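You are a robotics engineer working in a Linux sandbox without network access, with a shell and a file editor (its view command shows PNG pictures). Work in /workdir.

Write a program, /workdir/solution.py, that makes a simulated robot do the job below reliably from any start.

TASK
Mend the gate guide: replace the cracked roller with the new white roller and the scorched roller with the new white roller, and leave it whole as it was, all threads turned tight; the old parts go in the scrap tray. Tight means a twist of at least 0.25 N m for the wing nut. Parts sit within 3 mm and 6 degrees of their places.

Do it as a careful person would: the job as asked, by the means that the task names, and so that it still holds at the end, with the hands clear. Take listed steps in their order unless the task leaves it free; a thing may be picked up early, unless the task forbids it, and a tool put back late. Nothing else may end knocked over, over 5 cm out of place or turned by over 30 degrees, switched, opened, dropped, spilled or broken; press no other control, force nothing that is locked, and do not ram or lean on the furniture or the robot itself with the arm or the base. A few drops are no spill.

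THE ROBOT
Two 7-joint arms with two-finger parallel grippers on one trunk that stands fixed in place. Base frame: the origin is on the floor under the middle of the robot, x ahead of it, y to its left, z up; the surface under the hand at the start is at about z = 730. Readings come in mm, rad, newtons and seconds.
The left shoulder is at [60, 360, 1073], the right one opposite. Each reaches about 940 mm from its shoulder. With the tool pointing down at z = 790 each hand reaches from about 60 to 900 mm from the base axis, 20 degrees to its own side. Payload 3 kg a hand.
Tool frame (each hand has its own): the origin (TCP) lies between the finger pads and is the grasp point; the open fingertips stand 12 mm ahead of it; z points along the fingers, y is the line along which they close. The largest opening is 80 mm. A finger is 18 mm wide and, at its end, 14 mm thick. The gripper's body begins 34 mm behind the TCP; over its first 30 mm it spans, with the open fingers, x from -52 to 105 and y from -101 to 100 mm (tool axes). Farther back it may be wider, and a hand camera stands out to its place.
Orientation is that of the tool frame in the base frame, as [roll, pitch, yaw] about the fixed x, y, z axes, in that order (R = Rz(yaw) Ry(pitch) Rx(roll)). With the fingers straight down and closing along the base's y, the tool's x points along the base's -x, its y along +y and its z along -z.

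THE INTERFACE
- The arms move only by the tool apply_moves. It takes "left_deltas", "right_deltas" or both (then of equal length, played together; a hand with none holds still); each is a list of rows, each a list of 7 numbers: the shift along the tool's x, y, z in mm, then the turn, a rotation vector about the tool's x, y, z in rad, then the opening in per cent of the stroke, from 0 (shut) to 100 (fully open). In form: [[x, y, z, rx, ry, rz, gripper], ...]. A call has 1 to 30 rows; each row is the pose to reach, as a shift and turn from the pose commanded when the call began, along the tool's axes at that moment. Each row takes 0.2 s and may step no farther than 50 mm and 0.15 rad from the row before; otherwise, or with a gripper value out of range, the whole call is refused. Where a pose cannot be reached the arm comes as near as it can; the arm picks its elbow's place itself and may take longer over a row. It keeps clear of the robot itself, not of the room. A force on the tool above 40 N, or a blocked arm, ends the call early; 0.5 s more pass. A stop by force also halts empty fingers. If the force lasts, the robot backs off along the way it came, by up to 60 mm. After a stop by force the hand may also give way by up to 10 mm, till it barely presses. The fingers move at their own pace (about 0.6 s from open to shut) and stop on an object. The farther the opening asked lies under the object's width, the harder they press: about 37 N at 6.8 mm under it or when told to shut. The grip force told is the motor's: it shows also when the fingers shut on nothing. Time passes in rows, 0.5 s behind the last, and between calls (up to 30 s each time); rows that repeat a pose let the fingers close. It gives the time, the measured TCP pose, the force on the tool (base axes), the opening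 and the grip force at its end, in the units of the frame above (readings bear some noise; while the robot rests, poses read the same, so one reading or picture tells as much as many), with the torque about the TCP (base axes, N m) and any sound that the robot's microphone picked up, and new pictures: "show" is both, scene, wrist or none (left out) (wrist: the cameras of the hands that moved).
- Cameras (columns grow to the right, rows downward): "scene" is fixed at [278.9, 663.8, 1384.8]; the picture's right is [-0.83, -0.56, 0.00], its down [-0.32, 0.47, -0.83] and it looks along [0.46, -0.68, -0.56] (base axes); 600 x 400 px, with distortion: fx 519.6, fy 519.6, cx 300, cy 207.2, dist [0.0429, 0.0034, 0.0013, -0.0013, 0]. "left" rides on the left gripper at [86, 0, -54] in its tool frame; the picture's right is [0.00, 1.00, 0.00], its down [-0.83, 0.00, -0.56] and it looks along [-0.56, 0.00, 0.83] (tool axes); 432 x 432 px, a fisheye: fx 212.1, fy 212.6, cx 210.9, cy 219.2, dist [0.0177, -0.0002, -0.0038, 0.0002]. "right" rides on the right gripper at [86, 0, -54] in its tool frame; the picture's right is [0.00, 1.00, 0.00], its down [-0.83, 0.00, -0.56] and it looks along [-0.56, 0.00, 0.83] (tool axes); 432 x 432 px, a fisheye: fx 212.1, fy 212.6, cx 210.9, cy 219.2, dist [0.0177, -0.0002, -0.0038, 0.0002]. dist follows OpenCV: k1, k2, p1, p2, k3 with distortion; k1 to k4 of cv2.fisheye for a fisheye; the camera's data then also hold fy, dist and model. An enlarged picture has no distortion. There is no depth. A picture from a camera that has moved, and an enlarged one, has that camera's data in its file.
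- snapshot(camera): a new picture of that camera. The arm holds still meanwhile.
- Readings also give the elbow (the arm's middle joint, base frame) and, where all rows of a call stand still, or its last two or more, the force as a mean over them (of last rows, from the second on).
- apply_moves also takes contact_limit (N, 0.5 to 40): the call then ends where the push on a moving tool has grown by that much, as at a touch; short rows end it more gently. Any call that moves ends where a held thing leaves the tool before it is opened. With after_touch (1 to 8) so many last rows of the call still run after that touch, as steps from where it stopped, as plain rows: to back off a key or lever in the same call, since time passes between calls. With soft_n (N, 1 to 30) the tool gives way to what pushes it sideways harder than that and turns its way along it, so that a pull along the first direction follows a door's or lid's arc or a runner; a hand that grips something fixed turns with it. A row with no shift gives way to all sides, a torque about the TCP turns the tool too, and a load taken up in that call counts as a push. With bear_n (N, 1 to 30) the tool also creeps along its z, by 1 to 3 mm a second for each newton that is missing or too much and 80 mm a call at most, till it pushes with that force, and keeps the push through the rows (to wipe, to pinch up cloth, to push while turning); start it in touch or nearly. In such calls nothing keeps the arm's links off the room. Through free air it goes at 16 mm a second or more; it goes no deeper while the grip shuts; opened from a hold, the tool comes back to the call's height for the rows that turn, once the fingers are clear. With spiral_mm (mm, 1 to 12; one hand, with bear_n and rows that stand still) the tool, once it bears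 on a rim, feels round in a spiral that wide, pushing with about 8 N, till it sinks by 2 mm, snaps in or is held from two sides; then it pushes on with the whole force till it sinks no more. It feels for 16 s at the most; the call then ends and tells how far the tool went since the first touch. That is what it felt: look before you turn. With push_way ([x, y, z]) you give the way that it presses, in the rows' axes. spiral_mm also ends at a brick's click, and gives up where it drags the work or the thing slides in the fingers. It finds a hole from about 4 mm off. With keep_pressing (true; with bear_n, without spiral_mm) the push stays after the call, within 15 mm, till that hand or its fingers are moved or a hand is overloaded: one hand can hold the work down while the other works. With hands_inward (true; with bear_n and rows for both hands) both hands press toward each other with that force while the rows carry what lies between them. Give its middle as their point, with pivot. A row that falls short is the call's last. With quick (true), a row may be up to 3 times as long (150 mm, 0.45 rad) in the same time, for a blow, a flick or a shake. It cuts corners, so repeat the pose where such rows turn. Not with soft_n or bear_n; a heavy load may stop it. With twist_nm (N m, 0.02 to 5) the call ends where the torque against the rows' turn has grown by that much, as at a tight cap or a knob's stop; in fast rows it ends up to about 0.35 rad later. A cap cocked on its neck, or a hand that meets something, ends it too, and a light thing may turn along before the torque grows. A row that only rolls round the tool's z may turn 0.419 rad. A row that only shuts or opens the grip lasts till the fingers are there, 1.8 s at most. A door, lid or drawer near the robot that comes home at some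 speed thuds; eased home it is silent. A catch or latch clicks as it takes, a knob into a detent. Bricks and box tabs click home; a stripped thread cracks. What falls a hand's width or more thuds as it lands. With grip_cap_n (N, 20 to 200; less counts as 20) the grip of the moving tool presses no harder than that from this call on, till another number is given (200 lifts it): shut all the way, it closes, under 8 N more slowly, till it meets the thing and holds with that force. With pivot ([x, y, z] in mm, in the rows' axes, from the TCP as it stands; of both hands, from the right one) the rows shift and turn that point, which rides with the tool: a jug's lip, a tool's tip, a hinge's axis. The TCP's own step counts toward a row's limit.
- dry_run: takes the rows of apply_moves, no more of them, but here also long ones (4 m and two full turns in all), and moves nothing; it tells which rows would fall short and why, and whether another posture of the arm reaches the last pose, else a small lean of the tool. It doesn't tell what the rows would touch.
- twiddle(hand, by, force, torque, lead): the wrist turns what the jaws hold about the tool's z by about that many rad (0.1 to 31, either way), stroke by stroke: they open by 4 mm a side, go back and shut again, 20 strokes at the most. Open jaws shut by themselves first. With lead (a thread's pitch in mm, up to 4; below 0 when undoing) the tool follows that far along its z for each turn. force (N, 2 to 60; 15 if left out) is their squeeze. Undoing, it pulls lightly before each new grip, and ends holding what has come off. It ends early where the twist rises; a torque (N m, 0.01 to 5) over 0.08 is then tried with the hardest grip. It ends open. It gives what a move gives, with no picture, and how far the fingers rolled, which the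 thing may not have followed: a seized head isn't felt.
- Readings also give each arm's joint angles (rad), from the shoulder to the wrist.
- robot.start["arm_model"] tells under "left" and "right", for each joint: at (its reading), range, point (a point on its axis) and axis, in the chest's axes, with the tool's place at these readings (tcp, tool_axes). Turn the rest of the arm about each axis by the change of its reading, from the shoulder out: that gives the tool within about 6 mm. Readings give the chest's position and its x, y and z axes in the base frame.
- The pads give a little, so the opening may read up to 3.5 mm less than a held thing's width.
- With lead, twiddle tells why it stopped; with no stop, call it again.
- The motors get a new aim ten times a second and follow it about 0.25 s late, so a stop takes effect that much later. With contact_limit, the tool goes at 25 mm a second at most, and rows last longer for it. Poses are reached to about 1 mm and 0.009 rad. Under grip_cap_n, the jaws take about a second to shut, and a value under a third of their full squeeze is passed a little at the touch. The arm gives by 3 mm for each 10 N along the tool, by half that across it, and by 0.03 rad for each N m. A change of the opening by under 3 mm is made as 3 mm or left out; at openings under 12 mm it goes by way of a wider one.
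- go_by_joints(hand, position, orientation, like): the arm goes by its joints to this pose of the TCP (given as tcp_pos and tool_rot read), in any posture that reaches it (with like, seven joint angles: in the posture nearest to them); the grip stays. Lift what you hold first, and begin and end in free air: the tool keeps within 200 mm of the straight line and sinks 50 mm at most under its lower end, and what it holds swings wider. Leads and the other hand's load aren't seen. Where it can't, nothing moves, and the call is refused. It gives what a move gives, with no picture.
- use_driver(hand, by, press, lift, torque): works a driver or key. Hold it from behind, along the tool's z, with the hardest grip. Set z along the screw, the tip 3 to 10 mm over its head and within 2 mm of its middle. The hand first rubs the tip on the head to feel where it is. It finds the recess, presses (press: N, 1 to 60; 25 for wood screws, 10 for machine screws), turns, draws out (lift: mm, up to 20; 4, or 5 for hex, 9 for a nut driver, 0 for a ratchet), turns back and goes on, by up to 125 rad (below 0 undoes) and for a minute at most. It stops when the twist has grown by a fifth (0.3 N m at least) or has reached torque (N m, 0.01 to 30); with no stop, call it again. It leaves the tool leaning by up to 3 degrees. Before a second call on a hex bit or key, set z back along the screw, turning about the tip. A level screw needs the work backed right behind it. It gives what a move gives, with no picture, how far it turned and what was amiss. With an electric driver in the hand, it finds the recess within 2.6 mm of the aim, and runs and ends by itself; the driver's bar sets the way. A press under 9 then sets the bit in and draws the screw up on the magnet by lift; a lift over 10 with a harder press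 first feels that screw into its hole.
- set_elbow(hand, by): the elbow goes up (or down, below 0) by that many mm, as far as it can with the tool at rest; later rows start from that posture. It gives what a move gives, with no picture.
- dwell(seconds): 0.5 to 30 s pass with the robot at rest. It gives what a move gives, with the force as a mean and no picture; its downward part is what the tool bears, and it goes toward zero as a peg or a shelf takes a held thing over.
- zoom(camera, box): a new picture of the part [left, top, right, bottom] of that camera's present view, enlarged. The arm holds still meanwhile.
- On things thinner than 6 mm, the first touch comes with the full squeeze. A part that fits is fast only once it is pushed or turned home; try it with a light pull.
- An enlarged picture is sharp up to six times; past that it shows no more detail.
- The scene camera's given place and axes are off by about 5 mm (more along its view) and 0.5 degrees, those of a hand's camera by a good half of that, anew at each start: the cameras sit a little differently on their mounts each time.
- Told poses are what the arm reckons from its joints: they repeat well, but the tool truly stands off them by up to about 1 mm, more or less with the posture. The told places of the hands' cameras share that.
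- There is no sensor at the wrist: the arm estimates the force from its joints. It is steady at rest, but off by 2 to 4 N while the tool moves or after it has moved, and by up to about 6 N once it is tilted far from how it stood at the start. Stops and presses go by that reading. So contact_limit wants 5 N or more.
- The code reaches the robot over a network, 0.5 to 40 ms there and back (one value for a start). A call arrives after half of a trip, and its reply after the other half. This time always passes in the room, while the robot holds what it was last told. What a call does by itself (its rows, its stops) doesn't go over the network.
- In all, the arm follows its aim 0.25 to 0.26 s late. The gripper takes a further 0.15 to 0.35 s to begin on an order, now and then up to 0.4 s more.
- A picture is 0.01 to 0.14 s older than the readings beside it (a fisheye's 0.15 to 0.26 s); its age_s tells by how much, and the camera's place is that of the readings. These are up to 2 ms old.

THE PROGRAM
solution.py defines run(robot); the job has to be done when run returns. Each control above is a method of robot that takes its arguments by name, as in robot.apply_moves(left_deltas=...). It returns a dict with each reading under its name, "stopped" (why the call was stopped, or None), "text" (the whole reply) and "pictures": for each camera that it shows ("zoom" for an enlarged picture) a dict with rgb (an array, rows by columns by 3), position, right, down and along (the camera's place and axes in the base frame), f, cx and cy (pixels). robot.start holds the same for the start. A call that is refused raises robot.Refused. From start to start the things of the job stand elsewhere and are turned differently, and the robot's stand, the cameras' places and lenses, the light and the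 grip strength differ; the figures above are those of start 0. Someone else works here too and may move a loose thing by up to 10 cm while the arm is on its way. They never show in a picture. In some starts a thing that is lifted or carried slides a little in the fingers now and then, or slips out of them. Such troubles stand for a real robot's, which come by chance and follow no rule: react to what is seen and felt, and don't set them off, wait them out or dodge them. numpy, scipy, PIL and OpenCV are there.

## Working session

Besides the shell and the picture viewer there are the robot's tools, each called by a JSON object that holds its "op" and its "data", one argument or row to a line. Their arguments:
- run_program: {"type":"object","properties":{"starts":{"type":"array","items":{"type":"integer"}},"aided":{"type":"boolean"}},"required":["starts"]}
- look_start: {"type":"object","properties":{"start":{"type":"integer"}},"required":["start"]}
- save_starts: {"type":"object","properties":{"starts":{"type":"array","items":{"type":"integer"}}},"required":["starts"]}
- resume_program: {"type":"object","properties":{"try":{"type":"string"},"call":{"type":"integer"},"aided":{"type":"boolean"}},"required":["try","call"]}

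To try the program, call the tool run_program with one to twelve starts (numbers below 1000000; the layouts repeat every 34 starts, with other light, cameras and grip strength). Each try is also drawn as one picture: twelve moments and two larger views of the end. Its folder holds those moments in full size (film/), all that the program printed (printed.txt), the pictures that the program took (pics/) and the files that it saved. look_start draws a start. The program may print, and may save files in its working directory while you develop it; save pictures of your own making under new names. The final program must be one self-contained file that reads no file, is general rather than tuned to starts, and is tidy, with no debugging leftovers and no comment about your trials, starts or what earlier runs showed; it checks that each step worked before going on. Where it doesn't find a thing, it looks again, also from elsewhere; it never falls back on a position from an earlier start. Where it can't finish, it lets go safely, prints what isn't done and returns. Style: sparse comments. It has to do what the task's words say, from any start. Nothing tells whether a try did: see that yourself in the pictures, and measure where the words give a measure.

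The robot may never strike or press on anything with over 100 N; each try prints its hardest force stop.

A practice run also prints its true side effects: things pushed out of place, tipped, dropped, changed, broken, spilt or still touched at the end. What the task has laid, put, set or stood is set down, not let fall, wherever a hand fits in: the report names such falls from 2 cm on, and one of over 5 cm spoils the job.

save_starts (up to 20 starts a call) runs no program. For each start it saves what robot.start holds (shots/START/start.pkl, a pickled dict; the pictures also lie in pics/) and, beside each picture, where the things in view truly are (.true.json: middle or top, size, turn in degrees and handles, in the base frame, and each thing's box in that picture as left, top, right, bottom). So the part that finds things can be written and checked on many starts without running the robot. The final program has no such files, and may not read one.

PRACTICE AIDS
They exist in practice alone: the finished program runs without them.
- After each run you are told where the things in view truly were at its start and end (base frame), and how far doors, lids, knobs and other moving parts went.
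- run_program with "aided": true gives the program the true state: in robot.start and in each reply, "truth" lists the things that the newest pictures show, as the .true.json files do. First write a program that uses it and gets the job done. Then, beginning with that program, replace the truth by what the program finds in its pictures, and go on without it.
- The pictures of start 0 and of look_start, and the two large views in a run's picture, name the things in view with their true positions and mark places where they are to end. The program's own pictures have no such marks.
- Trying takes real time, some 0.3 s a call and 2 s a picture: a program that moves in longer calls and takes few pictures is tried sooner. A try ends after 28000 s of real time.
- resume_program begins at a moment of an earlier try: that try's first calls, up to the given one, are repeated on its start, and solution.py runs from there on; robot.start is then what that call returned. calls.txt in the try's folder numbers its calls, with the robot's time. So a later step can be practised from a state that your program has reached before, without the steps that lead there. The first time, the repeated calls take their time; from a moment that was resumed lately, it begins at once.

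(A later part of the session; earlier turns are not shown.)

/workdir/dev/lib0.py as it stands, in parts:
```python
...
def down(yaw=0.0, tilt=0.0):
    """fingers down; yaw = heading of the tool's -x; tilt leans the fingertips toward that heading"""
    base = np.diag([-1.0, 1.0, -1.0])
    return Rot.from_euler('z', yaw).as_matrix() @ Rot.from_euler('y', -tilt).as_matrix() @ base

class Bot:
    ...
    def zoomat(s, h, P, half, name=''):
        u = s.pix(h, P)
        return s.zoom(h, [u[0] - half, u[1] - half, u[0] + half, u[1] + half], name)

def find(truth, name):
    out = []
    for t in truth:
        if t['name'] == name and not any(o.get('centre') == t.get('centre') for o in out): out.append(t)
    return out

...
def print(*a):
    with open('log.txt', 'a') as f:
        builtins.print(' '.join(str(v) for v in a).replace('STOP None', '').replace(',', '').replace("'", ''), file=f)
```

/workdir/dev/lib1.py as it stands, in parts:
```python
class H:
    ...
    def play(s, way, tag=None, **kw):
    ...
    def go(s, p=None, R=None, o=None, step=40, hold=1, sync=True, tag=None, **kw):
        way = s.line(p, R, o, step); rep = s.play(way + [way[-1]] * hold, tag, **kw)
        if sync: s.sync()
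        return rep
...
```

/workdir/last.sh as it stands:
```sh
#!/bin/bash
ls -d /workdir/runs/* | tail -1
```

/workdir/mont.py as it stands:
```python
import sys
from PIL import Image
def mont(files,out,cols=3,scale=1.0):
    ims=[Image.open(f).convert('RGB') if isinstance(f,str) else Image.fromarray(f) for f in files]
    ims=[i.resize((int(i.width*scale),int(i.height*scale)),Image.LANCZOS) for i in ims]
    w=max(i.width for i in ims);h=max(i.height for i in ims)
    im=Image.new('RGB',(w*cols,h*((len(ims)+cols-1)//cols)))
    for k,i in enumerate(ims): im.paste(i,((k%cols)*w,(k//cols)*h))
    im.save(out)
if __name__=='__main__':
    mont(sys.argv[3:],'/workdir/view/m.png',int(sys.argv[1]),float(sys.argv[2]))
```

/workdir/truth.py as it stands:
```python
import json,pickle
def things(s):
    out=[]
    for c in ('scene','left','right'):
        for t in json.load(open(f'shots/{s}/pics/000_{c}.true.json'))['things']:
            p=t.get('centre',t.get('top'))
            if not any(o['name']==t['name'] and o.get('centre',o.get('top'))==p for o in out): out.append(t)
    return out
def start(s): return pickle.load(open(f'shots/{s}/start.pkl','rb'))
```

```bash
cd /workdir; sed 's/\.0\b//g' $(./last.sh)/log.txt; tail -3 $(./last.sh)/calls.txt
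```

```text
white t 304.9 [903 -245.5 808.4] [3.137 0.44 -2.991] F [0.1 3.6 25] M [0.36 0 -0.11] w 0 24.4 
   truth: [(white [805 -160 768] -67 0) (white [889 -235 768] -69 0)]
over t 309.4 [708.5 14.8 909.8] [-3.138 0.419 -2.747] F [0.3 -0.7 -0.1] M [0.03 0.1 0.01] w 0 25.1 
   truth: [(white [805 -160 768] -67 0) (white [889 -235 768] -69 0)]
on t 312.4 [708.4 14.8 860.8] [-3.14 0.417 -2.747] F [0 -0.4 0.6] M [0.1 0.1 0.26] w 0 24.7 STOP stopped in row 12 (right hand): the force on the tool changed by as much as was asked; the commanded pose now lies on the rows line as far along as the tool got
stopped stopped in row 12 (right hand): the force on the tool changed by as much as was asked; the commanded pose now lies on the rows line as far along as the tool got
   truth: [(guide [724 64 794] -108 0) (white [805 -160 768] -67 0) (white [889 -235 768] -69 0)]
white t 322 [804.4 -159.9 789.4] [3.14 0.302 -2.997] F [0.3 0.3 1.3] M [-0.08 0.17 0.09] w 39.1 34.9 
   truth: [(white [806 -160 889] -67 0) (white [889 -235 768] -69 0)]
over t 326.5 [739.9 113.2 910.4] [3.14 0.302 -2.644] F [-0.4 -0.1 -0.4] M [0.1 0.01 0.03] w 39.1 34.9 
   truth: [(white [740 114 889] -47 0) (white [889 -235 768] -69 0)]
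on t 331.1 [739.6 112.9 816] [3.14 0.302 -2.646] F [-0.1 -0.5 1.6] M [0.1 0.15 0.16] w 39.1 35.2 
   truth: [(guide [724 64 794] -108 0) (white [740 114 794] -47 0) (white [889 -235 768] -69 0)]
bar t 342.7 [600.8 -0.1 756.5] [-3.14 0.004 -1.763] F [0.2 1.1 -0.8] M [-0.05 -0.11 0.08] w 60.1 0 
bar t 344.1 [600.7 -0.1 756.5] [3.141 0.004 -1.763] F [-0.1 0.9 -0.6] M [0.17 -0.09 0.14] w 31.7 36.8 
   truth: [(bridg [724 63 855] -108 1)]
bar on t 351.2 [724.3 63.7 836.5] [3.136 -0.003 -1.887] F [0.1 2.2 -3.9] M [-0.22 -0.09 0.14] w 31.7 36.7 
   truth: [(guide [724 64 794] -108 0) (bridg [724 63 827] -108 0)]
nut t 359.4 [621.7 200.2 756.9] [3.14 0.004 2.95] F [1.1 2.1 0.1] M [-0.4 0.08 0.14] w 39.9 0.1 
nut t 360.5 [621.7 200.3 755.8] [3.14 0.004 2.95] F [0.8 2.8 -0.2] M [-0.45 0.05 0.09] w 20.2 37 
   truth: [(guide [724 64 794] -108 0) (wing  [739 113 862] 72 0) (wing  [611 130 754] -9 0)]
nut on t 368 [740.5 113.6 855.3] [3.14 0 -1.883] F [1.8 3.5 -1.9] M [-0.2 -0.04 0.02] w 19.7 36.8 
turn t 370.1 [739.7 111.7 854.8] [-3.14 0.002 1.253] F [-1.3 -0.6 0.8] M [-0.28 0.09 0.14] w 19.7 37.1 
   truth: [(guide [724 64 794] -108 0) (wing  [740 113 852] -108 0) (wing  [611 130 754] -9 0)]
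turn t 376 [740 113.2 853.9] [3.14 -0.004 1.251] F [1.5 1.2 -1.6] M [0.04 -0.21 0.06] w 19.7 37.2 
   truth: [(guide [724 64 794] -108 0) (wing  [740 113 852] 72 0) (wing  [611 130 754] -9 0)]
turn t 381.9 [740.1 113.1 852.4] [3.14 -0.005 1.255] F [3.4 3.7 -0.4] M [-0.22 0.14 0] w 19.9 37.3 
   truth: [(guide [724 63 794] -108 0) (wing  [740 113 851] -108 0) (wing  [611 130 754] -9 0)]
turn t 387.9 [740.3 112.9 852.7] [-3.138 -0.002 1.25] F [-1.2 3.2 3.1] M [-0.11 -0.04 0.17] w 19.7 36.6 
turn t 394.2 [740.2 112.9 851.6] [3.141 0.002 1.257] F [1.3 0.2 0.5] M [-0.12 -0.03 -0.03] w 19.7 37 
turn t 400.3 [740.2 113 851.1] [-3.141 -0.005 1.255] F [1.4 1.4 2.5] M [0 0.07 0.11] w 19.7 36.8 
turn t 406.3 [740.2 112.8 849.9] [-3.14 -0.005 1.255] F [0.8 1.1 -0.3] M [-0.11 0.05 0.05] w 19.9 36.7 
turn t 413.4 [739.9 112.6 848.7] [3.139 -0.005 1.258] F [1.2 0.9 0.3] M [0.05 0.2 0.04] w 19.9 36.7 
turn t 419.5 [740.1 113.2 848.1] [3.138 -0.002 1.25] F [-2.9 2.9 0.2] M [0.07 -0.14 0.02] w 19.9 36.7 
turn t 426 [739.8 113.2 847.3] [3.14 -0.003 1.25] F [-2 4.4 0.4] M [-0.1 0.11 0.16] w 19.9 36.8 
turn t 432.4 [739.8 113.2 847.1] [-3.138 -0.002 1.248] F [-2.6 2.9 3.8] M [-0.06 0 -0.04] w 19.7 37.1 
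turn t 438.9 [739.8 112.7 845.5] [3.142 -0.005 1.255] F [0.5 1.4 0.8] M [-0.09 -0.11 0.04] w 20.2 37.1 
   truth: [(guide [724 64 794] -108 0) (wing  [740 113 844] 73 0) (wing  [611 130 754] -9 0)]
turn t 444.4 [740.2 112.8 849.5] [3.141 0.005 -3.039] F [-0.2 2.4 -0.8] M [-0.16 -0.04 0.12] w 18.5 37.1 STOP stopped in row 4 (left hand): the torque grew by the amount asked; the commanded pose is now the measured one
stopped stopped in row 4 (left hand): the torque grew by the amount asked; the commanded pose is now the measured one
   truth: [(guide [724 64 794] -108 0) (wing  [740 113 844] 40 0) (wing  [611 130 754] -9 0)]
   text: ["left joints allow a turn about the tools z of: [4.538 -1.92]" stopped in row 4 (left hand): the torque grew by the amount asked; the commanded pose is now the measured one]
233 438.9 s apply_moves
234 443.0 s apply_moves
235 444.4 s apply_moves
```

```bash
cd /workdir; python3 -c "
import pickle
S=pickle.load(open('runs/008_start0/shots.pkl','rb'))
print([(t['centre']) for t in S[0]['rep']['truth'] if t['name']=='white roller'], S[0]['last']['right_tcp_pos'])
"
cat > dev/e7.py <<'E'
def run(robot):
    b = Bot(robot); L = H(b, 'left'); d = np.radians
    xy = np.array([739.9, 112.9]); a = d(72)
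    def nut(rep): return [(t['centre'][2], t['yaw']) for t in rep['truth'] if t['name'] in ('wing nut', 'guide bracket') and t['centre'][2] > 780]
    for k in range(22):
        a -= 0.06
        rep = L.play([([*xy, 845.5], down(a), 0)] * 2, show='wrist')
        print(round(np.degrees(a)), round(np.degrees(rep['left_tool_rot'][2]) % 360 - 180, 1), rep['left_tcp_pos'][2], 'Fz', rep['left_wrist_force'][2], 'Mz', rep['left_moment'][2], 'w', rep['left_gripper_width'], nut(rep), [l for l in rep['text'].split('\n') if 'sound' in l or 'hear' in l])
E
cat dev/lib0.py dev/lib1.py dev/e7.py > solution.py
```

```text
[[805.0, -160.0, 768.0], [886.0, -205.0, 768.0]] [898.5, -248.3, 860.0]
```

{"op": "resume_program", "data": {
  "try": "runs/008_start0",
  "call": 234,
  "aided": true
}}

```text
start 0: the program ran to its end; ended at 461 s after 22 calls; force stops 0; side effects: guide nut0 is still touched; picture: runs/009_start0/film.png
truly, at the start (base frame, mm): guide bracket middle [724.0, 63.0, 794.0], turned -108.0 degrees; white roller middle [805.0, -160.0, 768.0], turned -67.0 degrees; white roller middle [899.0, -249.0, 768.0], turned -64.0 degrees; bridge bar middle [724.0, 63.0, 827.0], turned -108.0 degrees; wing nut middle [740.0, 113.0, 844.0], turned -108.0 degrees; wing nut middle [708.0, 14.0, 844.0], turned -108.0 degrees; cracked roller middle [740.0, 113.0, 794.0], turned -108.0 degrees; scorched roller middle [708.0, 14.0, 794.0], turned -108.0 degrees; scrap tray top [840.0, 306.0, 746.0], turned -91.0 degrees
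truly, at the end (base frame, mm): guide bracket middle [724.0, 64.0, 794.0], turned -108.0 degrees; white roller middle [740.0, 114.0, 794.0], turned -47.0 degrees; white roller middle [889.0, -235.0, 768.0], turned -69.0 degrees; bridge bar middle [724.0, 63.0, 827.0], turned -108.0 degrees; wing nut middle [740.0, 113.0, 844.0], turned 38.0 degrees; wing nut middle [611.0, 130.0, 754.0], turned -9.0 degrees; cracked roller middle [830.0, 345.0, 772.0], turned -6.0 degrees; scorched roller middle [831.0, 270.0, 772.0], turned -1.0 degrees; scrap tray top [840.0, 306.0, 746.0], turned -91.0 degrees; brown job board middle [753.0, 38.0, 736.0], turned -91.0 degrees; scrap tray middle [840.0, 306.0, 756.0], turned -91.0 degrees; cloth middle [602.0, -511.0, 741.0], its own corners [[629.0, -551.0, 731.0], [663.0, -452.0, 731.0], [526.0, -430.0, 731.0], [537.0, -571.0, 733.0]], 54% lying open; leaflet middle [1078.0, 60.0, 863.0], turned -90.0 degrees
```

```bash
cd /workdir; sed 's/\.0\b//g' $(./last.sh)/log.txt
```

```text
69 68.2 845 Fz -0.4 Mz 0.12 w 20.2 [(794 -108) (844 65)] []
65 64.9 845.3 Fz -0.2 Mz 0.01 w 20.2 [(794 -108) (844 63)] []
62 61.7 845.8 Fz 0 Mz 0.09 w 19.9 [(794 -108) (844 63)] []
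58 58 846.3 Fz 0.1 Mz 0.09 w 19.7 [(794 -108) (844 63)] []
55 54.5 846.8 Fz 2.3 Mz 0 w 19.3 [(794 -108) (844 63)] []
51 51.3 847.2 Fz 2.4 Mz 0.11 w 19.1 [(794 -108) (844 63)] []
48 48 847.3 Fz 2.5 Mz 0.07 w 19.1 [(794 -108) (844 62)] []
44 44.6 847.5 Fz 4.2 Mz 0.16 w 18.9 [(794 -108) (844 60)] []
41 41.1 847.6 Fz 3.7 Mz 0.11 w 18.9 [(794 -108) (844 58)] []
38 37.4 848 Fz 3.7 Mz 0.01 w 18.7 [(794 -108) (844 58)] []
34 34.1 848.3 Fz 3.3 Mz 0.04 w 18.7 [(794 -108) (844 58)] []
31 30.7 848.6 Fz 4.9 Mz 0.21 w 18.5 [(794 -108) (844 58)] []
27 27.3 848.8 Fz 5.8 Mz 0.14 w 18.7 [(794 -108) (844 58)] []
24 23.7 849 Fz 5.1 Mz 0.22 w 18.7 [(794 -108) (844 58)] []
20 20.6 849.1 Fz 4.4 Mz 0.24 w 18.7 [(794 -108) (844 57)] []
17 17 849.1 Fz 5.3 Mz 0.25 w 18.7 [(794 -108) (844 54)] []
14 13.9 849.1 Fz 5.3 Mz 0.24 w 18.7 [(794 -108) (844 52)] []
10 10.6 849.1 Fz 4.4 Mz 0.5 w 18.7 [(794 -108) (844 49)] []
7 7.5 849.1 Fz 5 Mz 0.3 w 18.9 [(794 -108) (844 46)] []
3 4.1 849.1 Fz 4.8 Mz 0.56 w 18.9 [(794 -108) (844 43)] []
0 0.8 849.1 Fz 4.2 Mz 0.94 w 18.9 [(794 -108) (844 41)] []
-4 -2.5 849.1 Fz 3.7 Mz 1.07 w 18.9 [(794 -108) (844 38)] []
```

```bash
cd /workdir; python3 -c "
from truth import *
import numpy as np
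from scipy.spatial.transform import Rotation as Rot
np.set_printoptions(precision=3,suppress=True,linewidth=200)
A=[]
for s in range(34):
    d=start(s)
    for h in ('left','right'):
        p=d['pictures'][h];R=Rot.from_euler('xyz',d[h+'_tool_rot']).as_matrix()
        A.append([*(R.T@(p['position']-d[h+'_tcp_pos'])),*(R.T@p['along']),p['f'],p['fy'],p['cx'],p['cy'],*p['dist'][:2],*d['chest position'],*d['arm_model'][h]['point'][0]])
A=np.array(A);print(A.mean(0));print(A.std(0));print(A.min(0));print(A.max(0))
S=pickle.load(open('runs/007_start0/shots.pkl','rb'))
for x in S[:6]:
    p=x['pic'];d=x['last'];h='left';R=Rot.from_euler('xyz',d[h+'_tool_rot']).as_matrix()
    print(R.T@(p['position']-d[h+'_tcp_pos']),R.T@p['along'],p['f'],p['cx'],p['cy'],x['rep']['text'][:60])
"
python3 mont.py 6 0.72 $(for s in 1 3 6 10 11 12 13 15 22 28 29 31; do echo shots/$s/pics/000_right.png shots/$s/pics/000_left.png; done)
```

```text
[  86.472   -0.022  -53.932   -0.562    0.       0.827  212.1    212.6    210.9    219.2      0.018   -0.       0.038    0.026 1073.009   60.       0.       0.   ]
[  0.64    0.443   0.391   0.001   0.001   0.      0.      0.      0.      0.      0.      0.      0.08    0.115   0.12    0.    360.      0.   ]
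[  85.005   -1.13   -54.627   -0.564   -0.003    0.826  212.1    212.6    210.9    219.2      0.018   -0.      -0.2     -0.2   1072.8     60.    -360.       0.   ]
[  88.905    1.019  -52.13    -0.561    0.003    0.828  212.1    212.6    210.9    219.2      0.018   -0.       0.2      0.2   1073.3     60.     360.       0.   ]
[ 86.266  -0.011 -53.856] [-0.563 -0.     0.826] 501.8 215.5 -39.8 2.37 times; it has an f, cx and cy of its own
[ 86.401  -0.058 -54.401] [-0.563  0.     0.826] 696.2 219.1 91.4 3.28 times; it has an f, cx and cy of its own
[ 86.051  -0.114 -54.445] [-0.562  0.     0.827] 501.8 215.5 -39.8 2.37 times; it has an f, cx and cy of its own
[ 86.217   0.095 -54.056] [-0.564 -0.001  0.826] 694.9 215.4 88.1 3.28 times; it has an f, cx and cy of its own
[ 86.123  -0.217 -54.128] [-0.563  0.     0.826] 297.2 215.6 229.8 1.40 times; it has an f, cx and cy of its own
[ 86.015  -0.045 -54.2  ] [-0.563 -0.001  0.827] 1209.4 221.3 -22.0 5.70 times; it has an f, cx and cy of its own
```

View /workdir/view/m.png

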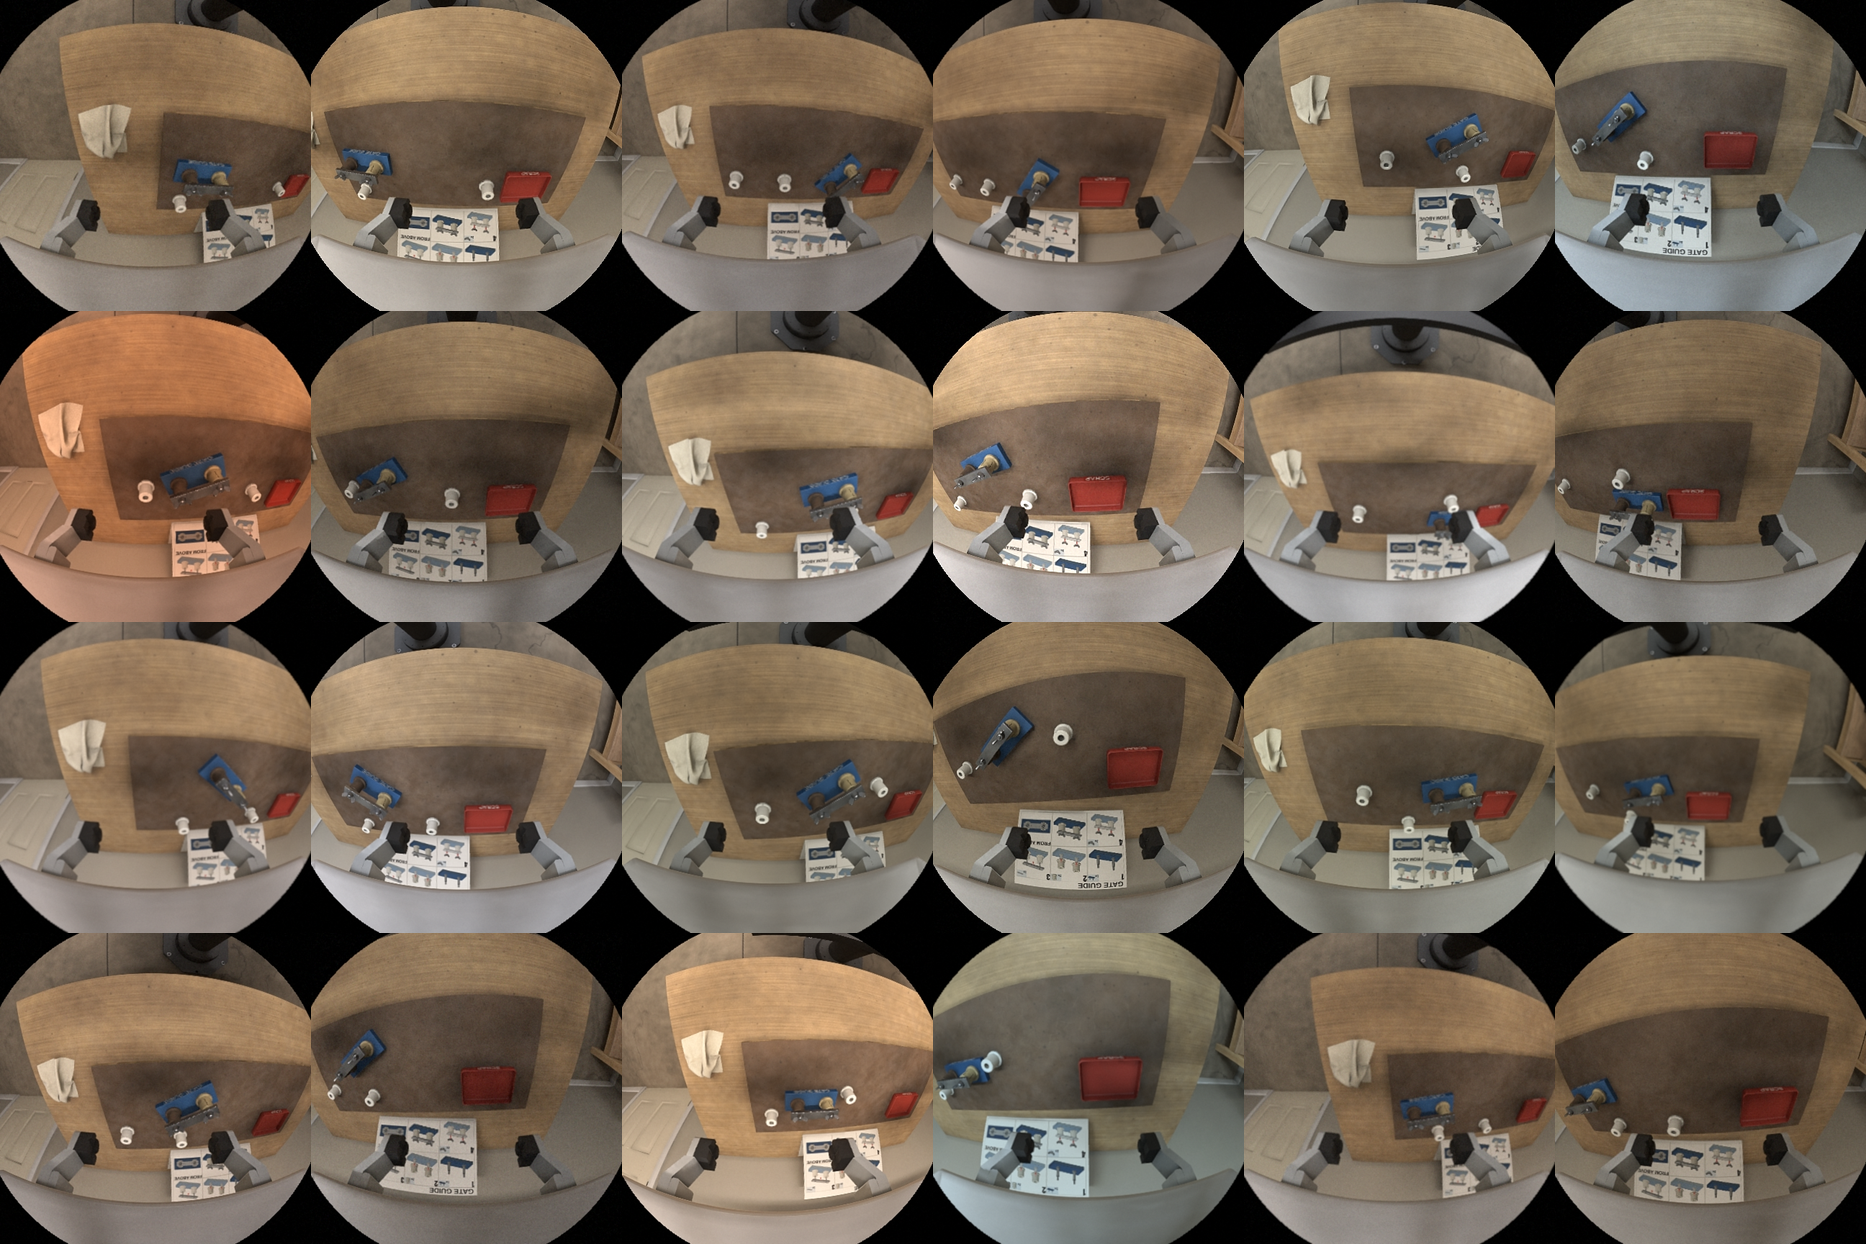

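```bash
cd /workdir; mkdir -p src; cat > src/a_geom.py <<'E'
"""Mends the gate guide: nuts off, bar off, old rollers to the tray, new rollers on, bar on, nuts tight.

Things are found by fitting their edges to the hand cameras' pictures. Lengths are in mm, angles in rad.
"""
import cv2
import numpy as np
from scipy.spatial import ConvexHull
from scipy.spatial.transform import Rotation

PI = np.pi
UP = np.array([0.0, 0.0, 1.0])


# ---------------------------------------------------------------- geometry

def rot(x=0.0, y=0.0, z=0.0):
    return cv2.Rodrigues(np.array([x, y, z], float))[0]


def rotvec(R):
    return Rotation.from_matrix(R).as_rotvec()


def wrap(angle, period=2 * PI):
    return (angle + period / 2) % period - period / 2


def norm(v):
    return np.linalg.norm(v, axis=-1)


def at_height(p, z):
    return np.array([p[0], p[1], z], float)


class Pose:
    def __init__(self, p=(0, 0, 0), R=np.eye(3)):
        self.p, self.R = np.array(p, float), R

    def __matmul__(self, other):
        if isinstance(other, Pose):
            return Pose(self @ other.p, self.R @ other.R)
        return np.asarray(other) @ self.R.T + self.p

    def inv(self):
        return Pose(-self.R.T @ self.p, self.R.T)

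    def shifted(self, by):
        return Pose(self.p + by, self.R)

    def raised(self, by):
        return self.shifted(by * UP)

    def turned(self, by):
        return Pose(self.p, rot(z=by) @ self.R)

    @property
    def yaw(self):
        return np.arctan2(self.R[1, 0], self.R[0, 0])

    @property
    def tilt(self):
        return np.arccos(np.clip(self.R[2, 2], -1, 1))


class Shape:
    """Convex solids, and points on their edges. A row of `edges`: point, tangent, two face normals, is-a-crease."""

    def __init__(self, solids=(), edges=np.zeros((0, 13))):
        self.solids, self.edges = list(solids), edges

    def __add__(self, other):
        return Shape(self.solids + other.solids, np.vstack([self.edges, other.edges]))

    def moved(self, pose):
        solids = [(n @ pose.R.T, d - n @ pose.R.T @ pose.p) for n, d in self.solids]
        e = self.edges
        vectors = (e[:, 3:12].reshape(-1, 3) @ pose.R.T).reshape(-1, 9)
        return Shape(solids, np.hstack([pose @ e[:, :3], vectors, e[:, 12:]]))

    def blank(self):
        return Shape(self.solids)

    def hides(self, points, eye):
        hidden = np.zeros(len(points), bool)
        for n, d in self.solids:
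            a, b = points @ n.T + d + 0.03, n @ eye + d + 0.03
            cut = a / np.where(a == b, 1e-9, a - b)
            enter = np.where(a > b, cut, 0).max(1, initial=0)
            leave = np.where(a < b, cut, 1).min(1, initial=1)
            hidden |= enter < leave
        return hidden

    def outline(self, eye, most=None):
        e = self.edges
        to_eye = eye - e[:, :3]
        a, b = (to_eye * e[:, 6:9]).sum(1) > 0, (to_eye * e[:, 9:12]).sum(1) > 0
        e = e[(a != b) | (a & b & (e[:, 12] > 0))]
        if most and len(e) > most:
            e = e[np.linspace(0, len(e) - 1, most).astype(int)]
        e = e[~self.hides(e[:, :3], eye)]
        return e[:, :3], e[:, 3:6]


def hull(points, spacing=3.0, crease=0.9):
    points = np.array(points, float)
    h = ConvexHull(points)
    edges, due = [], 0.5
    for i, around in enumerate(h.neighbors):
        for k, j in enumerate(around):
            n, m = h.equations[i, :3], h.equations[j, :3]
            if j > i and n @ m < 0.9999:
                a, b = points[np.delete(h.simplices[i], k)]
                count, due = divmod(due + norm(b - a) / spacing, 1)
                edges += [[*(a + (b - a) * (s + 0.5) / count), *((b - a) / norm(b - a)), *n, *m, n @ m < np.cos(crease)]
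                          for s in range(int(count))]
    planes = np.unique(h.equations.round(5), axis=0)
    return Shape([(planes[:, :3], planes[:, 3])], np.array(edges).reshape(-1, 13))


def box(x, y, z, spacing=4.0):
    return hull([(a, b, c) for a in x for b in y for c in z], spacing)


def lathe(profile, spacing=2.5, sides=28):
    angles = np.arange(sides) * 2 * PI / sides
    return hull([(r * np.cos(a), r * np.sin(a), z) for r, z in profile for a in angles], spacing)


def ring(radius, z, facing=1, x=0.0, spacing=2.0):
    angles = np.arange(0, 2 * PI, spacing / radius)
    return Shape([], np.array([[x + radius * np.cos(a), radius * np.sin(a), z, -np.sin(a), np.cos(a), 0,
                                0, 0, facing, 0, 0, facing, 1] for a in angles]))

E
cat > src/c_vision.py <<'E'

# ---------------------------------------------------------------- pictures

MOUNT = Pose([86.1, 0, -54.1], np.array([[0, 1, 0], [-0.82645, 0, -0.56301], [-0.56301, 0, 0.82645]]).T)


def sample(image, uv):
    flat = uv.reshape(-1, uv.shape[-2], 2).astype(np.float32)
    return cv2.remap(image, flat, None, cv2.INTER_LINEAR).reshape(*uv.shape[:-1], -1)


def project(lens, points):
    """Pixels of points that are given in the camera's frame."""
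    xy, z = points[..., :2], points[..., 2:]
    if lens.get("model") == "fisheye":
        r = np.maximum(norm(xy)[..., None], 1e-9)
        angle = np.arctan2(r, z)
        flat = xy / r * angle * np.polyval([*lens["dist"][::-1], 1], np.minimum(angle, 1.5) ** 2)
    else:
        flat = xy / np.maximum(z, 1e-3)
    return flat * [lens["f"], lens.get("fy", lens["f"])] + [lens["cx"], lens["cy"]]


class View:
    """A picture of a hand's camera, with its colour gradients and the directions of its edges."""

    def __init__(self, hand, picture, opening):
        self.hand, self.lens, self.opening = hand, picture, opening
        axes = np.array([picture["right"], picture["down"], picture["along"]]).T
        self.tool = Pose(picture["position"], Rotation.from_matrix(axes).as_matrix()) @ MOUNT.inv()
        self.rgb = np.asarray(picture["rgb"], np.float32)
        self.size = np.array(self.rgb.shape[1::-1])
        smooth = cv2.GaussianBlur(self.rgb, (0, 0), 1.0)
        level = cv2.GaussianBlur(self.rgb, (0, 0), 4.0) + 15
        mix = np.float32([[0.33, 0.33, 0.33], [1.2, 0, -1.2], [-0.6, 1.2, -0.6]]).T
        self.gx, self.gy = (cv2.Sobel(smooth, -1, a, 1 - a, scale=0.125) / level @ mix for a in (1, 0))
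        xx, yy, xy = (self.gx ** 2).sum(2), (self.gy ** 2).sum(2), (self.gx * self.gy).sum(2)
        self.noise = max(0.008, 2.5 * float(np.sqrt(np.percentile((xx + yy)[level[..., 0] > 25], 40))))
        self.field = np.dstack([xx - yy, 2 * xy, xx + yy]) / (xx + yy + self.noise ** 2)[..., None]
        self.clear = np.zeros(self.rgb.shape[:2], np.float32)
        self.clear[3:-3, 3:-3] = 1
        self.blurred = {}

    @property
    def camera(self):
        return self.tool @ self.hand.mount

    def pixels(self, points):
        return project(self.lens, self.camera.inv() @ points)

    def mask(self, corner_sets):
        for corners in corner_sets:
            uv = np.clip(self.pixels(corners), -5000, 5000).astype(np.int32)
            cv2.fillConvexPoly(self.clear, cv2.convexHull(uv), 0)
        self.blurred = {}

    def directions(self, blur):
        blur = round(2 * np.log2(max(blur, 0.7)))
        if blur not in self.blurred:
            f = cv2.GaussianBlur(self.field * self.clear[..., None], (0, 0), 2 ** (blur / 2))
            self.blurred[blur] = np.dstack([f[..., :2] / (0.75 * f[..., 2:] + 0.25), self.clear])
        return self.blurred[blur]

    def trace(self, points, tangents):
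        """Pixels and unit normals of edge points that are given in the camera's frame."""
        uv = project(self.lens, points)
        along = project(self.lens, points + 0.2 * tangents) - uv
        along /= norm(along)[..., None] + 1e-9
        return np.clip(uv, -9999, 9999), along[..., ::-1] * [1, -1]

    def agreement(self, points, tangents, blur=0.7):
        """How well the picture's edges run along these (base frame): about 0 for clutter, up to 1."""
        back = self.camera.inv()
        uv, n = self.trace(back @ points, tangents @ back.R.T)
        f = sample(self.directions(blur), uv)
        match = (n[..., 0] ** 2 - n[..., 1] ** 2) * f[..., 0] + 2 * n[..., 0] * n[..., 1] * f[..., 1]
        return (match * f[..., 2]).sum(-1) / np.maximum(f[..., 2].sum(-1), 0.5 * uv.shape[-2])

    def outline(self, shape, pose, cover=None, most=None):
        eye = self.camera.p
        points, tangents = shape.outline(pose.inv() @ eye, most)
        seen = ~cover.hides(pose @ points, eye) if cover else slice(None)
        return points[seen], tangents[seen]

    def score(self, shape, pose, cover=None, blur=0.7):
        points, tangents = self.outline(shape, pose, cover)
        return float(self.agreement(pose @ points, tangents @ pose.R.T, blur)) if len(points) > 8 else 0.0

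    def nearest_edges(self, uv, normals, reach):
        """For each point the offset of the likeliest edge along its normal, and a weight for it."""
        steps = np.arange(-np.ceil(reach) - 1, np.ceil(reach) + 1.1, 0.5)
        lines = uv[:, None] + steps[:, None] * normals[:, None]
        gx, gy = sample(self.gx, lines), sample(self.gy, lines)
        nx, ny = normals[:, :1, None], normals[:, 1:, None]
        strength = norm(gx * nx + gy * ny)
        clean = np.maximum(strength - 1.5 * norm(gy * nx - gx * ny), 0) * sample(self.clear, lines)[..., 0]
        left, mid, right = strength[:, :-2], strength[:, 1:-1], strength[:, 2:]
        worth = (clean / (clean + 2 * self.noise))[:, 1:-1] * ((mid >= left) & (mid > right) & (mid > 0.7 * self.noise))
        best = np.arange(len(uv)), (worth * np.exp(-(steps[1:-1] / reach) ** 2)).argmax(1)
        between = 0.25 * (right[best] - left[best]) / np.maximum(2 * mid[best] - left[best] - right[best], 1e-9)
        return steps[1:-1][best[1]] + np.clip(between, -0.25, 0.25), worth[best]


def fit_edges(terms, spread, reaches=(2.5, 1.5, 1.0, 0.6, 0.6)):
    """Parameters x, expected within `spread` of zero, that lay the shapes' edges on the pictures' edges.

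    A term is (view, shape, place, cover); place(x) is the shape's pose in the camera's frame.
    """
    spread = np.array(spread, float)
    x = np.zeros(len(spread))
    for reach in reaches:
        rows, gaps, weights, widths = [], [], [], []
        for view, shape, place, cover in terms:
            pose = place(x)
            points, tangents = view.outline(shape, view.camera @ pose, cover)
            if not len(points):
                continue
            uv, normals = view.trace(pose @ points, tangents @ pose.R.T)
            width = max(2.0, reach * view.lens["f"] / np.median(norm(pose @ points)))
            gap, weight = view.nearest_edges(uv, normals, width)
            moved = [project(view.lens, place(x + step) @ points) - uv for step in np.diag(spread * 1e-3)]
            rows.append((np.array(moved) * normals).sum(-1).T * 1e3)
            gaps.append(gap), weights.append(weight), widths.append(np.full(len(gap), 0.4 * width))
        if not rows:
            break
        J, gap, weight, width = np.vstack(rows), np.hstack(gaps), np.hstack(weights), np.hstack(widths)
        step = np.zeros(len(x))
        for _ in range(5):
            w = 0.1 * weight / (1 + ((gap - J @ step) / width) ** 2) ** 2
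            step = np.linalg.solve(J.T * w @ J + np.eye(len(x)), J.T @ (w * gap) - x / spread)
        x = x + step * spread
    return x


def nudged(pose, x):
    """The pose shifted by x[:3] and turned about its own origin by x[3:], in the parent's axes."""
    return Pose(pose.p + x[:3], rot(*x[3:]) @ pose.R)


def refine(views, shape, pose, spread, cover=None, reaches=(2.5, 1.5, 1.0, 0.6, 0.6)):
    terms = [(v, shape, lambda x, back=v.camera.inv(): back @ nudged(pose, x), cover) for v in views]
    pose = nudged(pose, fit_edges(terms, np.maximum(spread, 1e-6), reaches))
    return np.mean([v.score(shape, pose, cover) for v in views]), pose

E
cat > src/b_shapes.py <<'E'

# ---------------------------------------------------------------- the parts, each with its origin under its middle

POST_X = (-52.0, 52.0)
ROLLER_SEAT, BAR_SEAT, NUT_SEAT, STUD_TOP = 26.0, 80.0, 90.0, 104.0

BASE = box((-95, 95), (-40, 40), (0, 22))
POST = lathe([(8, 26), (8, 78.5), (6.5, 80)]) + lathe([(4.8, 80), (4.8, 102.5), (3.8, 104)], 1.5) + lathe([(12, 22), (12, 26)])
BRACKET = BASE + POST.moved(Pose([POST_X[0], 0, 0])) + POST.moved(Pose([POST_X[1], 0, 0]))
ROLLER = lathe([(26, 0), (26, 6), (20, 9)]) + lathe([(20, 9), (20, 50), (18.5, 52)]) + ring(9, 52) + ring(9, 0, -1)
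BAR = box((-80, 80), (-16, 16), (0, 10)) + ring(6, 10, x=POST_X[0], spacing=1.2) + ring(6, 10, x=POST_X[1], spacing=1.2)
E
cat > vis.py <<'E'
import pickle,glob,sys
for f in sorted(glob.glob('/workdir/src/[a-c]_*.py')): exec(compile(open(f).read(),f,'exec'))
from mont import mont
np.set_printoptions(precision=2,suppress=True,linewidth=200)
class FH:
    def __init__(s): s.mount=MOUNT
def draw(v,items,scale=2):
    im=cv2.resize(np.clip(v.rgb*min(2,110/v.rgb.mean()),0,255).astype(np.uint8),None,fx=scale,fy=scale,interpolation=cv2.INTER_CUBIC)
    for k,(sh,pose,*cov) in enumerate(items):
        P,T=v.outline(sh,pose,*cov)
        for u in v.pixels(pose@P):
            if abs(u).max()<2000: cv2.circle(im,tuple(int(q) for q in np.round(((u+.5)*scale-.5)*16)),int(10*max(scale,1.5)),[(0,255,0),(255,0,255),(255,255,0),(0,255,255)][k%4],-1,cv2.LINE_AA,4)
    return im
def plane(v,pose,a,b,res):
    """picture laid on the xy plane of pose"""
    X,Y=np.meshgrid(np.arange(a[0],a[1],res),np.arange(b[1],b[0],-res))
    im=np.clip(sample(v.rgb,v.pixels(pose@np.dstack([X,Y,0*X])))*1.6,0,255).astype(np.uint8).copy()
    for x in range(int(np.ceil(a[0]/5))*5,a[1],5):
        for y in range(int(np.ceil(b[0]/5))*5,b[1],5):
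            cv2.circle(im,(round((x-a[0])/res),round((b[1]-y)/res)),3 if x==0 and y==0 else 1,(0,255,0),-1)
    return im
E
cat > dev/e8.py <<'E'
def run(robot):
    b = Bot(robot); d = np.radians
    T = robot.start['truth']; g = find(T, 'guide bracket')[0]; c = np.array(g['centre'][:2]); yaw = d(g['yaw'])
    h = 'left' if c[1] > 0 else 'right'; L = H(b, h); O = H(b, 'right' if h == 'left' else 'left')
    O.go([450, -450 if h == 'left' else 450, 1050])
    az = np.arctan2(c[1] - (360 if h == 'left' else -360), c[0] - 60); u = np.array([np.cos(az), np.sin(az)])
    for k, (hd, off, z) in enumerate(((0, -20, 900), (1.5, -20, 900), (-1.5, -20, 900), (0, -60, 1000))):
        L.go([*(c + off * u), z], down(az + hd), 80, hold=3); b.zoomat(h, [*c, 790], 120, 'cal')
    L.go(o=30, hold=3); b.zoomat(h, L.p, 70, 'fing')
    L.go(o=80, hold=3); b.zoomat(h, L.p, 125, 'fing')
    n = c - 52 * np.array([np.cos(yaw), np.sin(yaw)]); v = np.array([-np.sin(yaw), np.cos(yaw)])
    L.go([*(n - 30 * v), 890], down(yaw + np.pi / 2, 0.8), hold=1); L.go([*(n - 30 * v), 870], hold=3); b.zoomat(h, [*n, 844], 45, 'nutside')
    O.go([500, -60 if h == 'left' else 60, 1000], down(0), 80, hold=2)
E
sed -i '$ d' dev/e8.py; cat dev/lib0.py dev/lib1.py dev/e8.py > solution.py
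```

```text
(no output)
```

{"op": "run_program", "data": {
  "starts": [0,10,29,15],
  "aided": true
}}

```text
start 0: the program ran to its end; ended at 25 s after 16 calls; force stops 0; side effects: none; picture: runs/010_start0/film.png
truly, at the start (base frame, mm): guide bracket middle [724.0, 63.0, 794.0], turned -108.0 degrees; white roller middle [805.0, -160.0, 768.0], turned -67.0 degrees; white roller middle [899.0, -249.0, 768.0], turned -64.0 degrees; bridge bar middle [724.0, 63.0, 827.0], turned -108.0 degrees; wing nut middle [740.0, 113.0, 844.0], turned -108.0 degrees; wing nut middle [708.0, 14.0, 844.0], turned -108.0 degrees; cracked roller middle [740.0, 113.0, 794.0], turned -108.0 degrees; scorched roller middle [708.0, 14.0, 794.0], turned -108.0 degrees; scrap tray top [840.0, 306.0, 746.0], turned -91.0 degrees
truly, at the end (base frame, mm): guide bracket middle [724.0, 63.0, 794.0], turned -108.0 degrees; white roller middle [805.0, -160.0, 768.0], turned -67.0 degrees; white roller middle [899.0, -249.0, 768.0], turned -64.0 degrees; bridge bar middle [724.0, 63.0, 827.0], turned -108.0 degrees; wing nut middle [740.0, 113.0, 844.0], turned -108.0 degrees; wing nut middle [708.0, 14.0, 844.0], turned -108.0 degrees; cracked roller middle [740.0, 113.0, 794.0], turned -108.0 degrees; scorched roller middle [708.0, 14.0, 794.0], turned -108.0 degrees; scrap tray top [840.0, 306.0, 746.0], turned -91.0 degrees; brown job board middle [753.0, 38.0, 736.0], turned -91.0 degrees; scrap tray middle [840.0, 306.0, 756.0], turned -91.0 degrees; cloth middle [602.0, -511.0, 741.0], its own corners [[629.0, -551.0, 731.0], [663.0, -452.0, 731.0], [526.0, -430.0, 731.0], [537.0, -571.0, 733.0]], 54% lying open; leaflet middle [1078.0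, 60.0, 863.0], turned -90.0 degrees

start 10: the program ran to its end; ended at 26 s after 16 calls; force stops 0; side effects: none; picture: runs/010_start10/film.png
truly, at the start (base frame, mm): guide bracket middle [682.0, -276.0, 794.0], turned -67.0 degrees; white roller middle [755.0, -34.0, 768.0], turned -72.0 degrees; white roller middle [733.0, -421.0, 768.0], turned -170.0 degrees; bridge bar middle [682.0, -276.0, 827.0], turned -67.0 degrees; wing nut middle [662.0, -228.0, 844.0], turned -67.0 degrees; wing nut middle [702.0, -324.0, 844.0], turned -67.0 degrees; cracked roller middle [662.0, -228.0, 794.0], turned -67.0 degrees; scorched roller middle [702.0, -324.0, 794.0], turned -67.0 degrees; scrap tray top [782.0, 168.0, 746.0], turned -89.0 degrees; cloth middle [552.0, -661.0, 741.0], its own corners [[579.0, -701.0, 731.0], [613.0, -602.0, 731.0], [476.0, -580.0, 731.0], [487.0, -721.0, 733.0]], 54% lying open; brown job board middle [707.0, -103.0, 736.0], turned -89.0 degrees
truly, at the end (base frame, mm): guide bracket middle [682.0, -276.0, 794.0], turned -67.0 degrees; white roller middle [755.0, -34.0, 768.0], turned -72.0 degrees; white roller middle [733.0, -421.0, 768.0], turned -170.0 degrees; bridge bar middle [682.0, -276.0, 827.0], turned -67.0 degrees; wing nut middle [662.0, -228.0, 844.0], turned -67.0 degrees; wing nut middle [702.0, -324.0, 844.0], turned -67.0 degrees; cracked roller middle [662.0, -228.0, 794.0], turned -67.0 degrees; scorched roller middle [702.0, -324.0, 794.0], turned -67.0 degrees; scrap tray top [782.0, 168.0, 746.0], turned -89.0 degrees; brown job board middle [707.0, -103.0, 736.0], turned -89.0 degrees; leaflet middle [1032.0, -111.0, 863.0], turned -90.0 degrees; cloth middle [552.0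, -661.0, 741.0], its own corners [[579.0, -701.0, 731.0], [613.0, -602.0, 731.0], [476.0, -580.0, 731.0], [487.0, -721.0, 733.0]], 54% lying open

start 29: the program ran to its end; ended at 26 s after 16 calls; force stops 0; side effects: none; picture: runs/010_start29/film.png
truly, at the start (base frame, mm): guide bracket middle [715.0, -291.0, 794.0], turned -87.0 degrees; white roller middle [682.0, -154.0, 768.0], turned -86.0 degrees; white roller middle [788.0, -434.0, 768.0], turned -57.0 degrees; bridge bar middle [715.0, -291.0, 827.0], turned -87.0 degrees; wing nut middle [713.0, -239.0, 844.0], turned -87.0 degrees; wing nut middle [718.0, -342.0, 844.0], turned -87.0 degrees; cracked roller middle [713.0, -239.0, 794.0], turned -87.0 degrees; scorched roller middle [718.0, -342.0, 794.0], turned -87.0 degrees; scrap tray top [749.0, 188.0, 746.0], turned -87.0 degrees; scrap tray middle [749.0, 188.0, 756.0], turned -87.0 degrees; brown job board middle [684.0, -85.0, 736.0], turned -87.0 degrees
truly, at the end (base frame, mm): guide bracket middle [715.0, -291.0, 794.0], turned -87.0 degrees; white roller middle [682.0, -154.0, 768.0], turned -86.0 degrees; white roller middle [788.0, -434.0, 768.0], turned -57.0 degrees; bridge bar middle [715.0, -291.0, 827.0], turned -87.0 degrees; wing nut middle [713.0, -239.0, 844.0], turned -87.0 degrees; wing nut middle [718.0, -342.0, 844.0], turned -87.0 degrees; cracked roller middle [713.0, -239.0, 794.0], turned -87.0 degrees; scorched roller middle [718.0, -342.0, 794.0], turned -87.0 degrees; scrap tray top [749.0, 188.0, 746.0], turned -87.0 degrees; brown job board middle [684.0, -85.0, 736.0], turned -87.0 degrees; leaflet middle [1025.0, -80.0, 863.0], turned -89.0 degrees

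start 15: the program ran to its end; ended at 25 s after 16 calls; force stops 0; side effects: none; picture: runs/010_start15/film.png
truly, at the start (base frame, mm): guide bracket middle [627.0, -92.0, 794.0], turned -50.0 degrees; white roller middle [624.0, 88.0, 768.0], turned 22.0 degrees; white roller middle [724.0, -295.0, 768.0], turned -28.0 degrees; bridge bar middle [627.0, -92.0, 827.0], turned -50.0 degrees; wing nut middle [594.0, -52.0, 844.0], turned -50.0 degrees; wing nut middle [661.0, -132.0, 844.0], turned -50.0 degrees; cracked roller middle [594.0, -52.0, 794.0], turned -50.0 degrees; scorched roller middle [661.0, -132.0, 794.0], turned -50.0 degrees; scrap tray top [729.0, 300.0, 746.0], turned -84.0 degrees; brown job board middle [675.0, 24.0, 736.0], turned -84.0 degrees; cloth middle [552.0, -511.0, 741.0], its own corners [[579.0, -551.0, 731.0], [613.0, -452.0, 731.0], [476.0, -430.0, 731.0], [487.0, -571.0, 733.0]], 54% lying open; scrap tray middle [729.0, 300.0, 756.0], turned -84.0 degrees
truly, at the end (base frame, mm): guide bracket middle [627.0, -92.0, 794.0], turned -50.0 degrees; white roller middle [624.0, 88.0, 768.0], turned 22.0 degrees; white roller middle [724.0, -295.0, 768.0], turned -28.0 degrees; bridge bar middle [627.0, -92.0, 827.0], turned -50.0 degrees; wing nut middle [594.0, -52.0, 844.0], turned -50.0 degrees; wing nut middle [661.0, -132.0, 844.0], turned -50.0 degrees; cracked roller middle [594.0, -52.0, 794.0], turned -50.0 degrees; scorched roller middle [661.0, -132.0, 794.0], turned -50.0 degrees; scrap tray top [729.0, 300.0, 746.0], turned -84.0 degrees; brown job board middle [675.0, 24.0, 736.0], turned -84.0 degrees; scrap tray middle [729.0, 300.0, 756.0], turned -84.0 degrees
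```

```bash
cd /workdir; ls -ld --time-style=full-iso runs/*/film.png runs/*/solution.py | tail -12 | cut -c30-
```

```text
477 1970-01-01 00:00:00.000000000 +0000 runs/008_start0/film.png
538 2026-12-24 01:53:21.497628902 +0000 runs/008_start0/solution.py
334 1970-01-01 00:00:00.000000000 +0000 runs/009_start0/film.png
929 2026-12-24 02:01:12.907006060 +0000 runs/009_start0/solution.py
533 1970-01-01 00:00:00.000000000 +0000 runs/010_start0/film.png
237 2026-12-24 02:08:28.604229760 +0000 runs/010_start0/solution.py
433 1970-01-01 00:00:00.000000000 +0000 runs/010_start10/film.png
237 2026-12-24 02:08:27.791993692 +0000 runs/010_start10/solution.py
711 1970-01-01 00:00:00.000000000 +0000 runs/010_start15/film.png
237 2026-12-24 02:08:30.409585425 +0000 runs/010_start15/solution.py
138 1970-01-01 00:00:00.000000000 +0000 runs/010_start29/film.png
237 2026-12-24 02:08:29.427867218 +0000 runs/010_start29/solution.py
```

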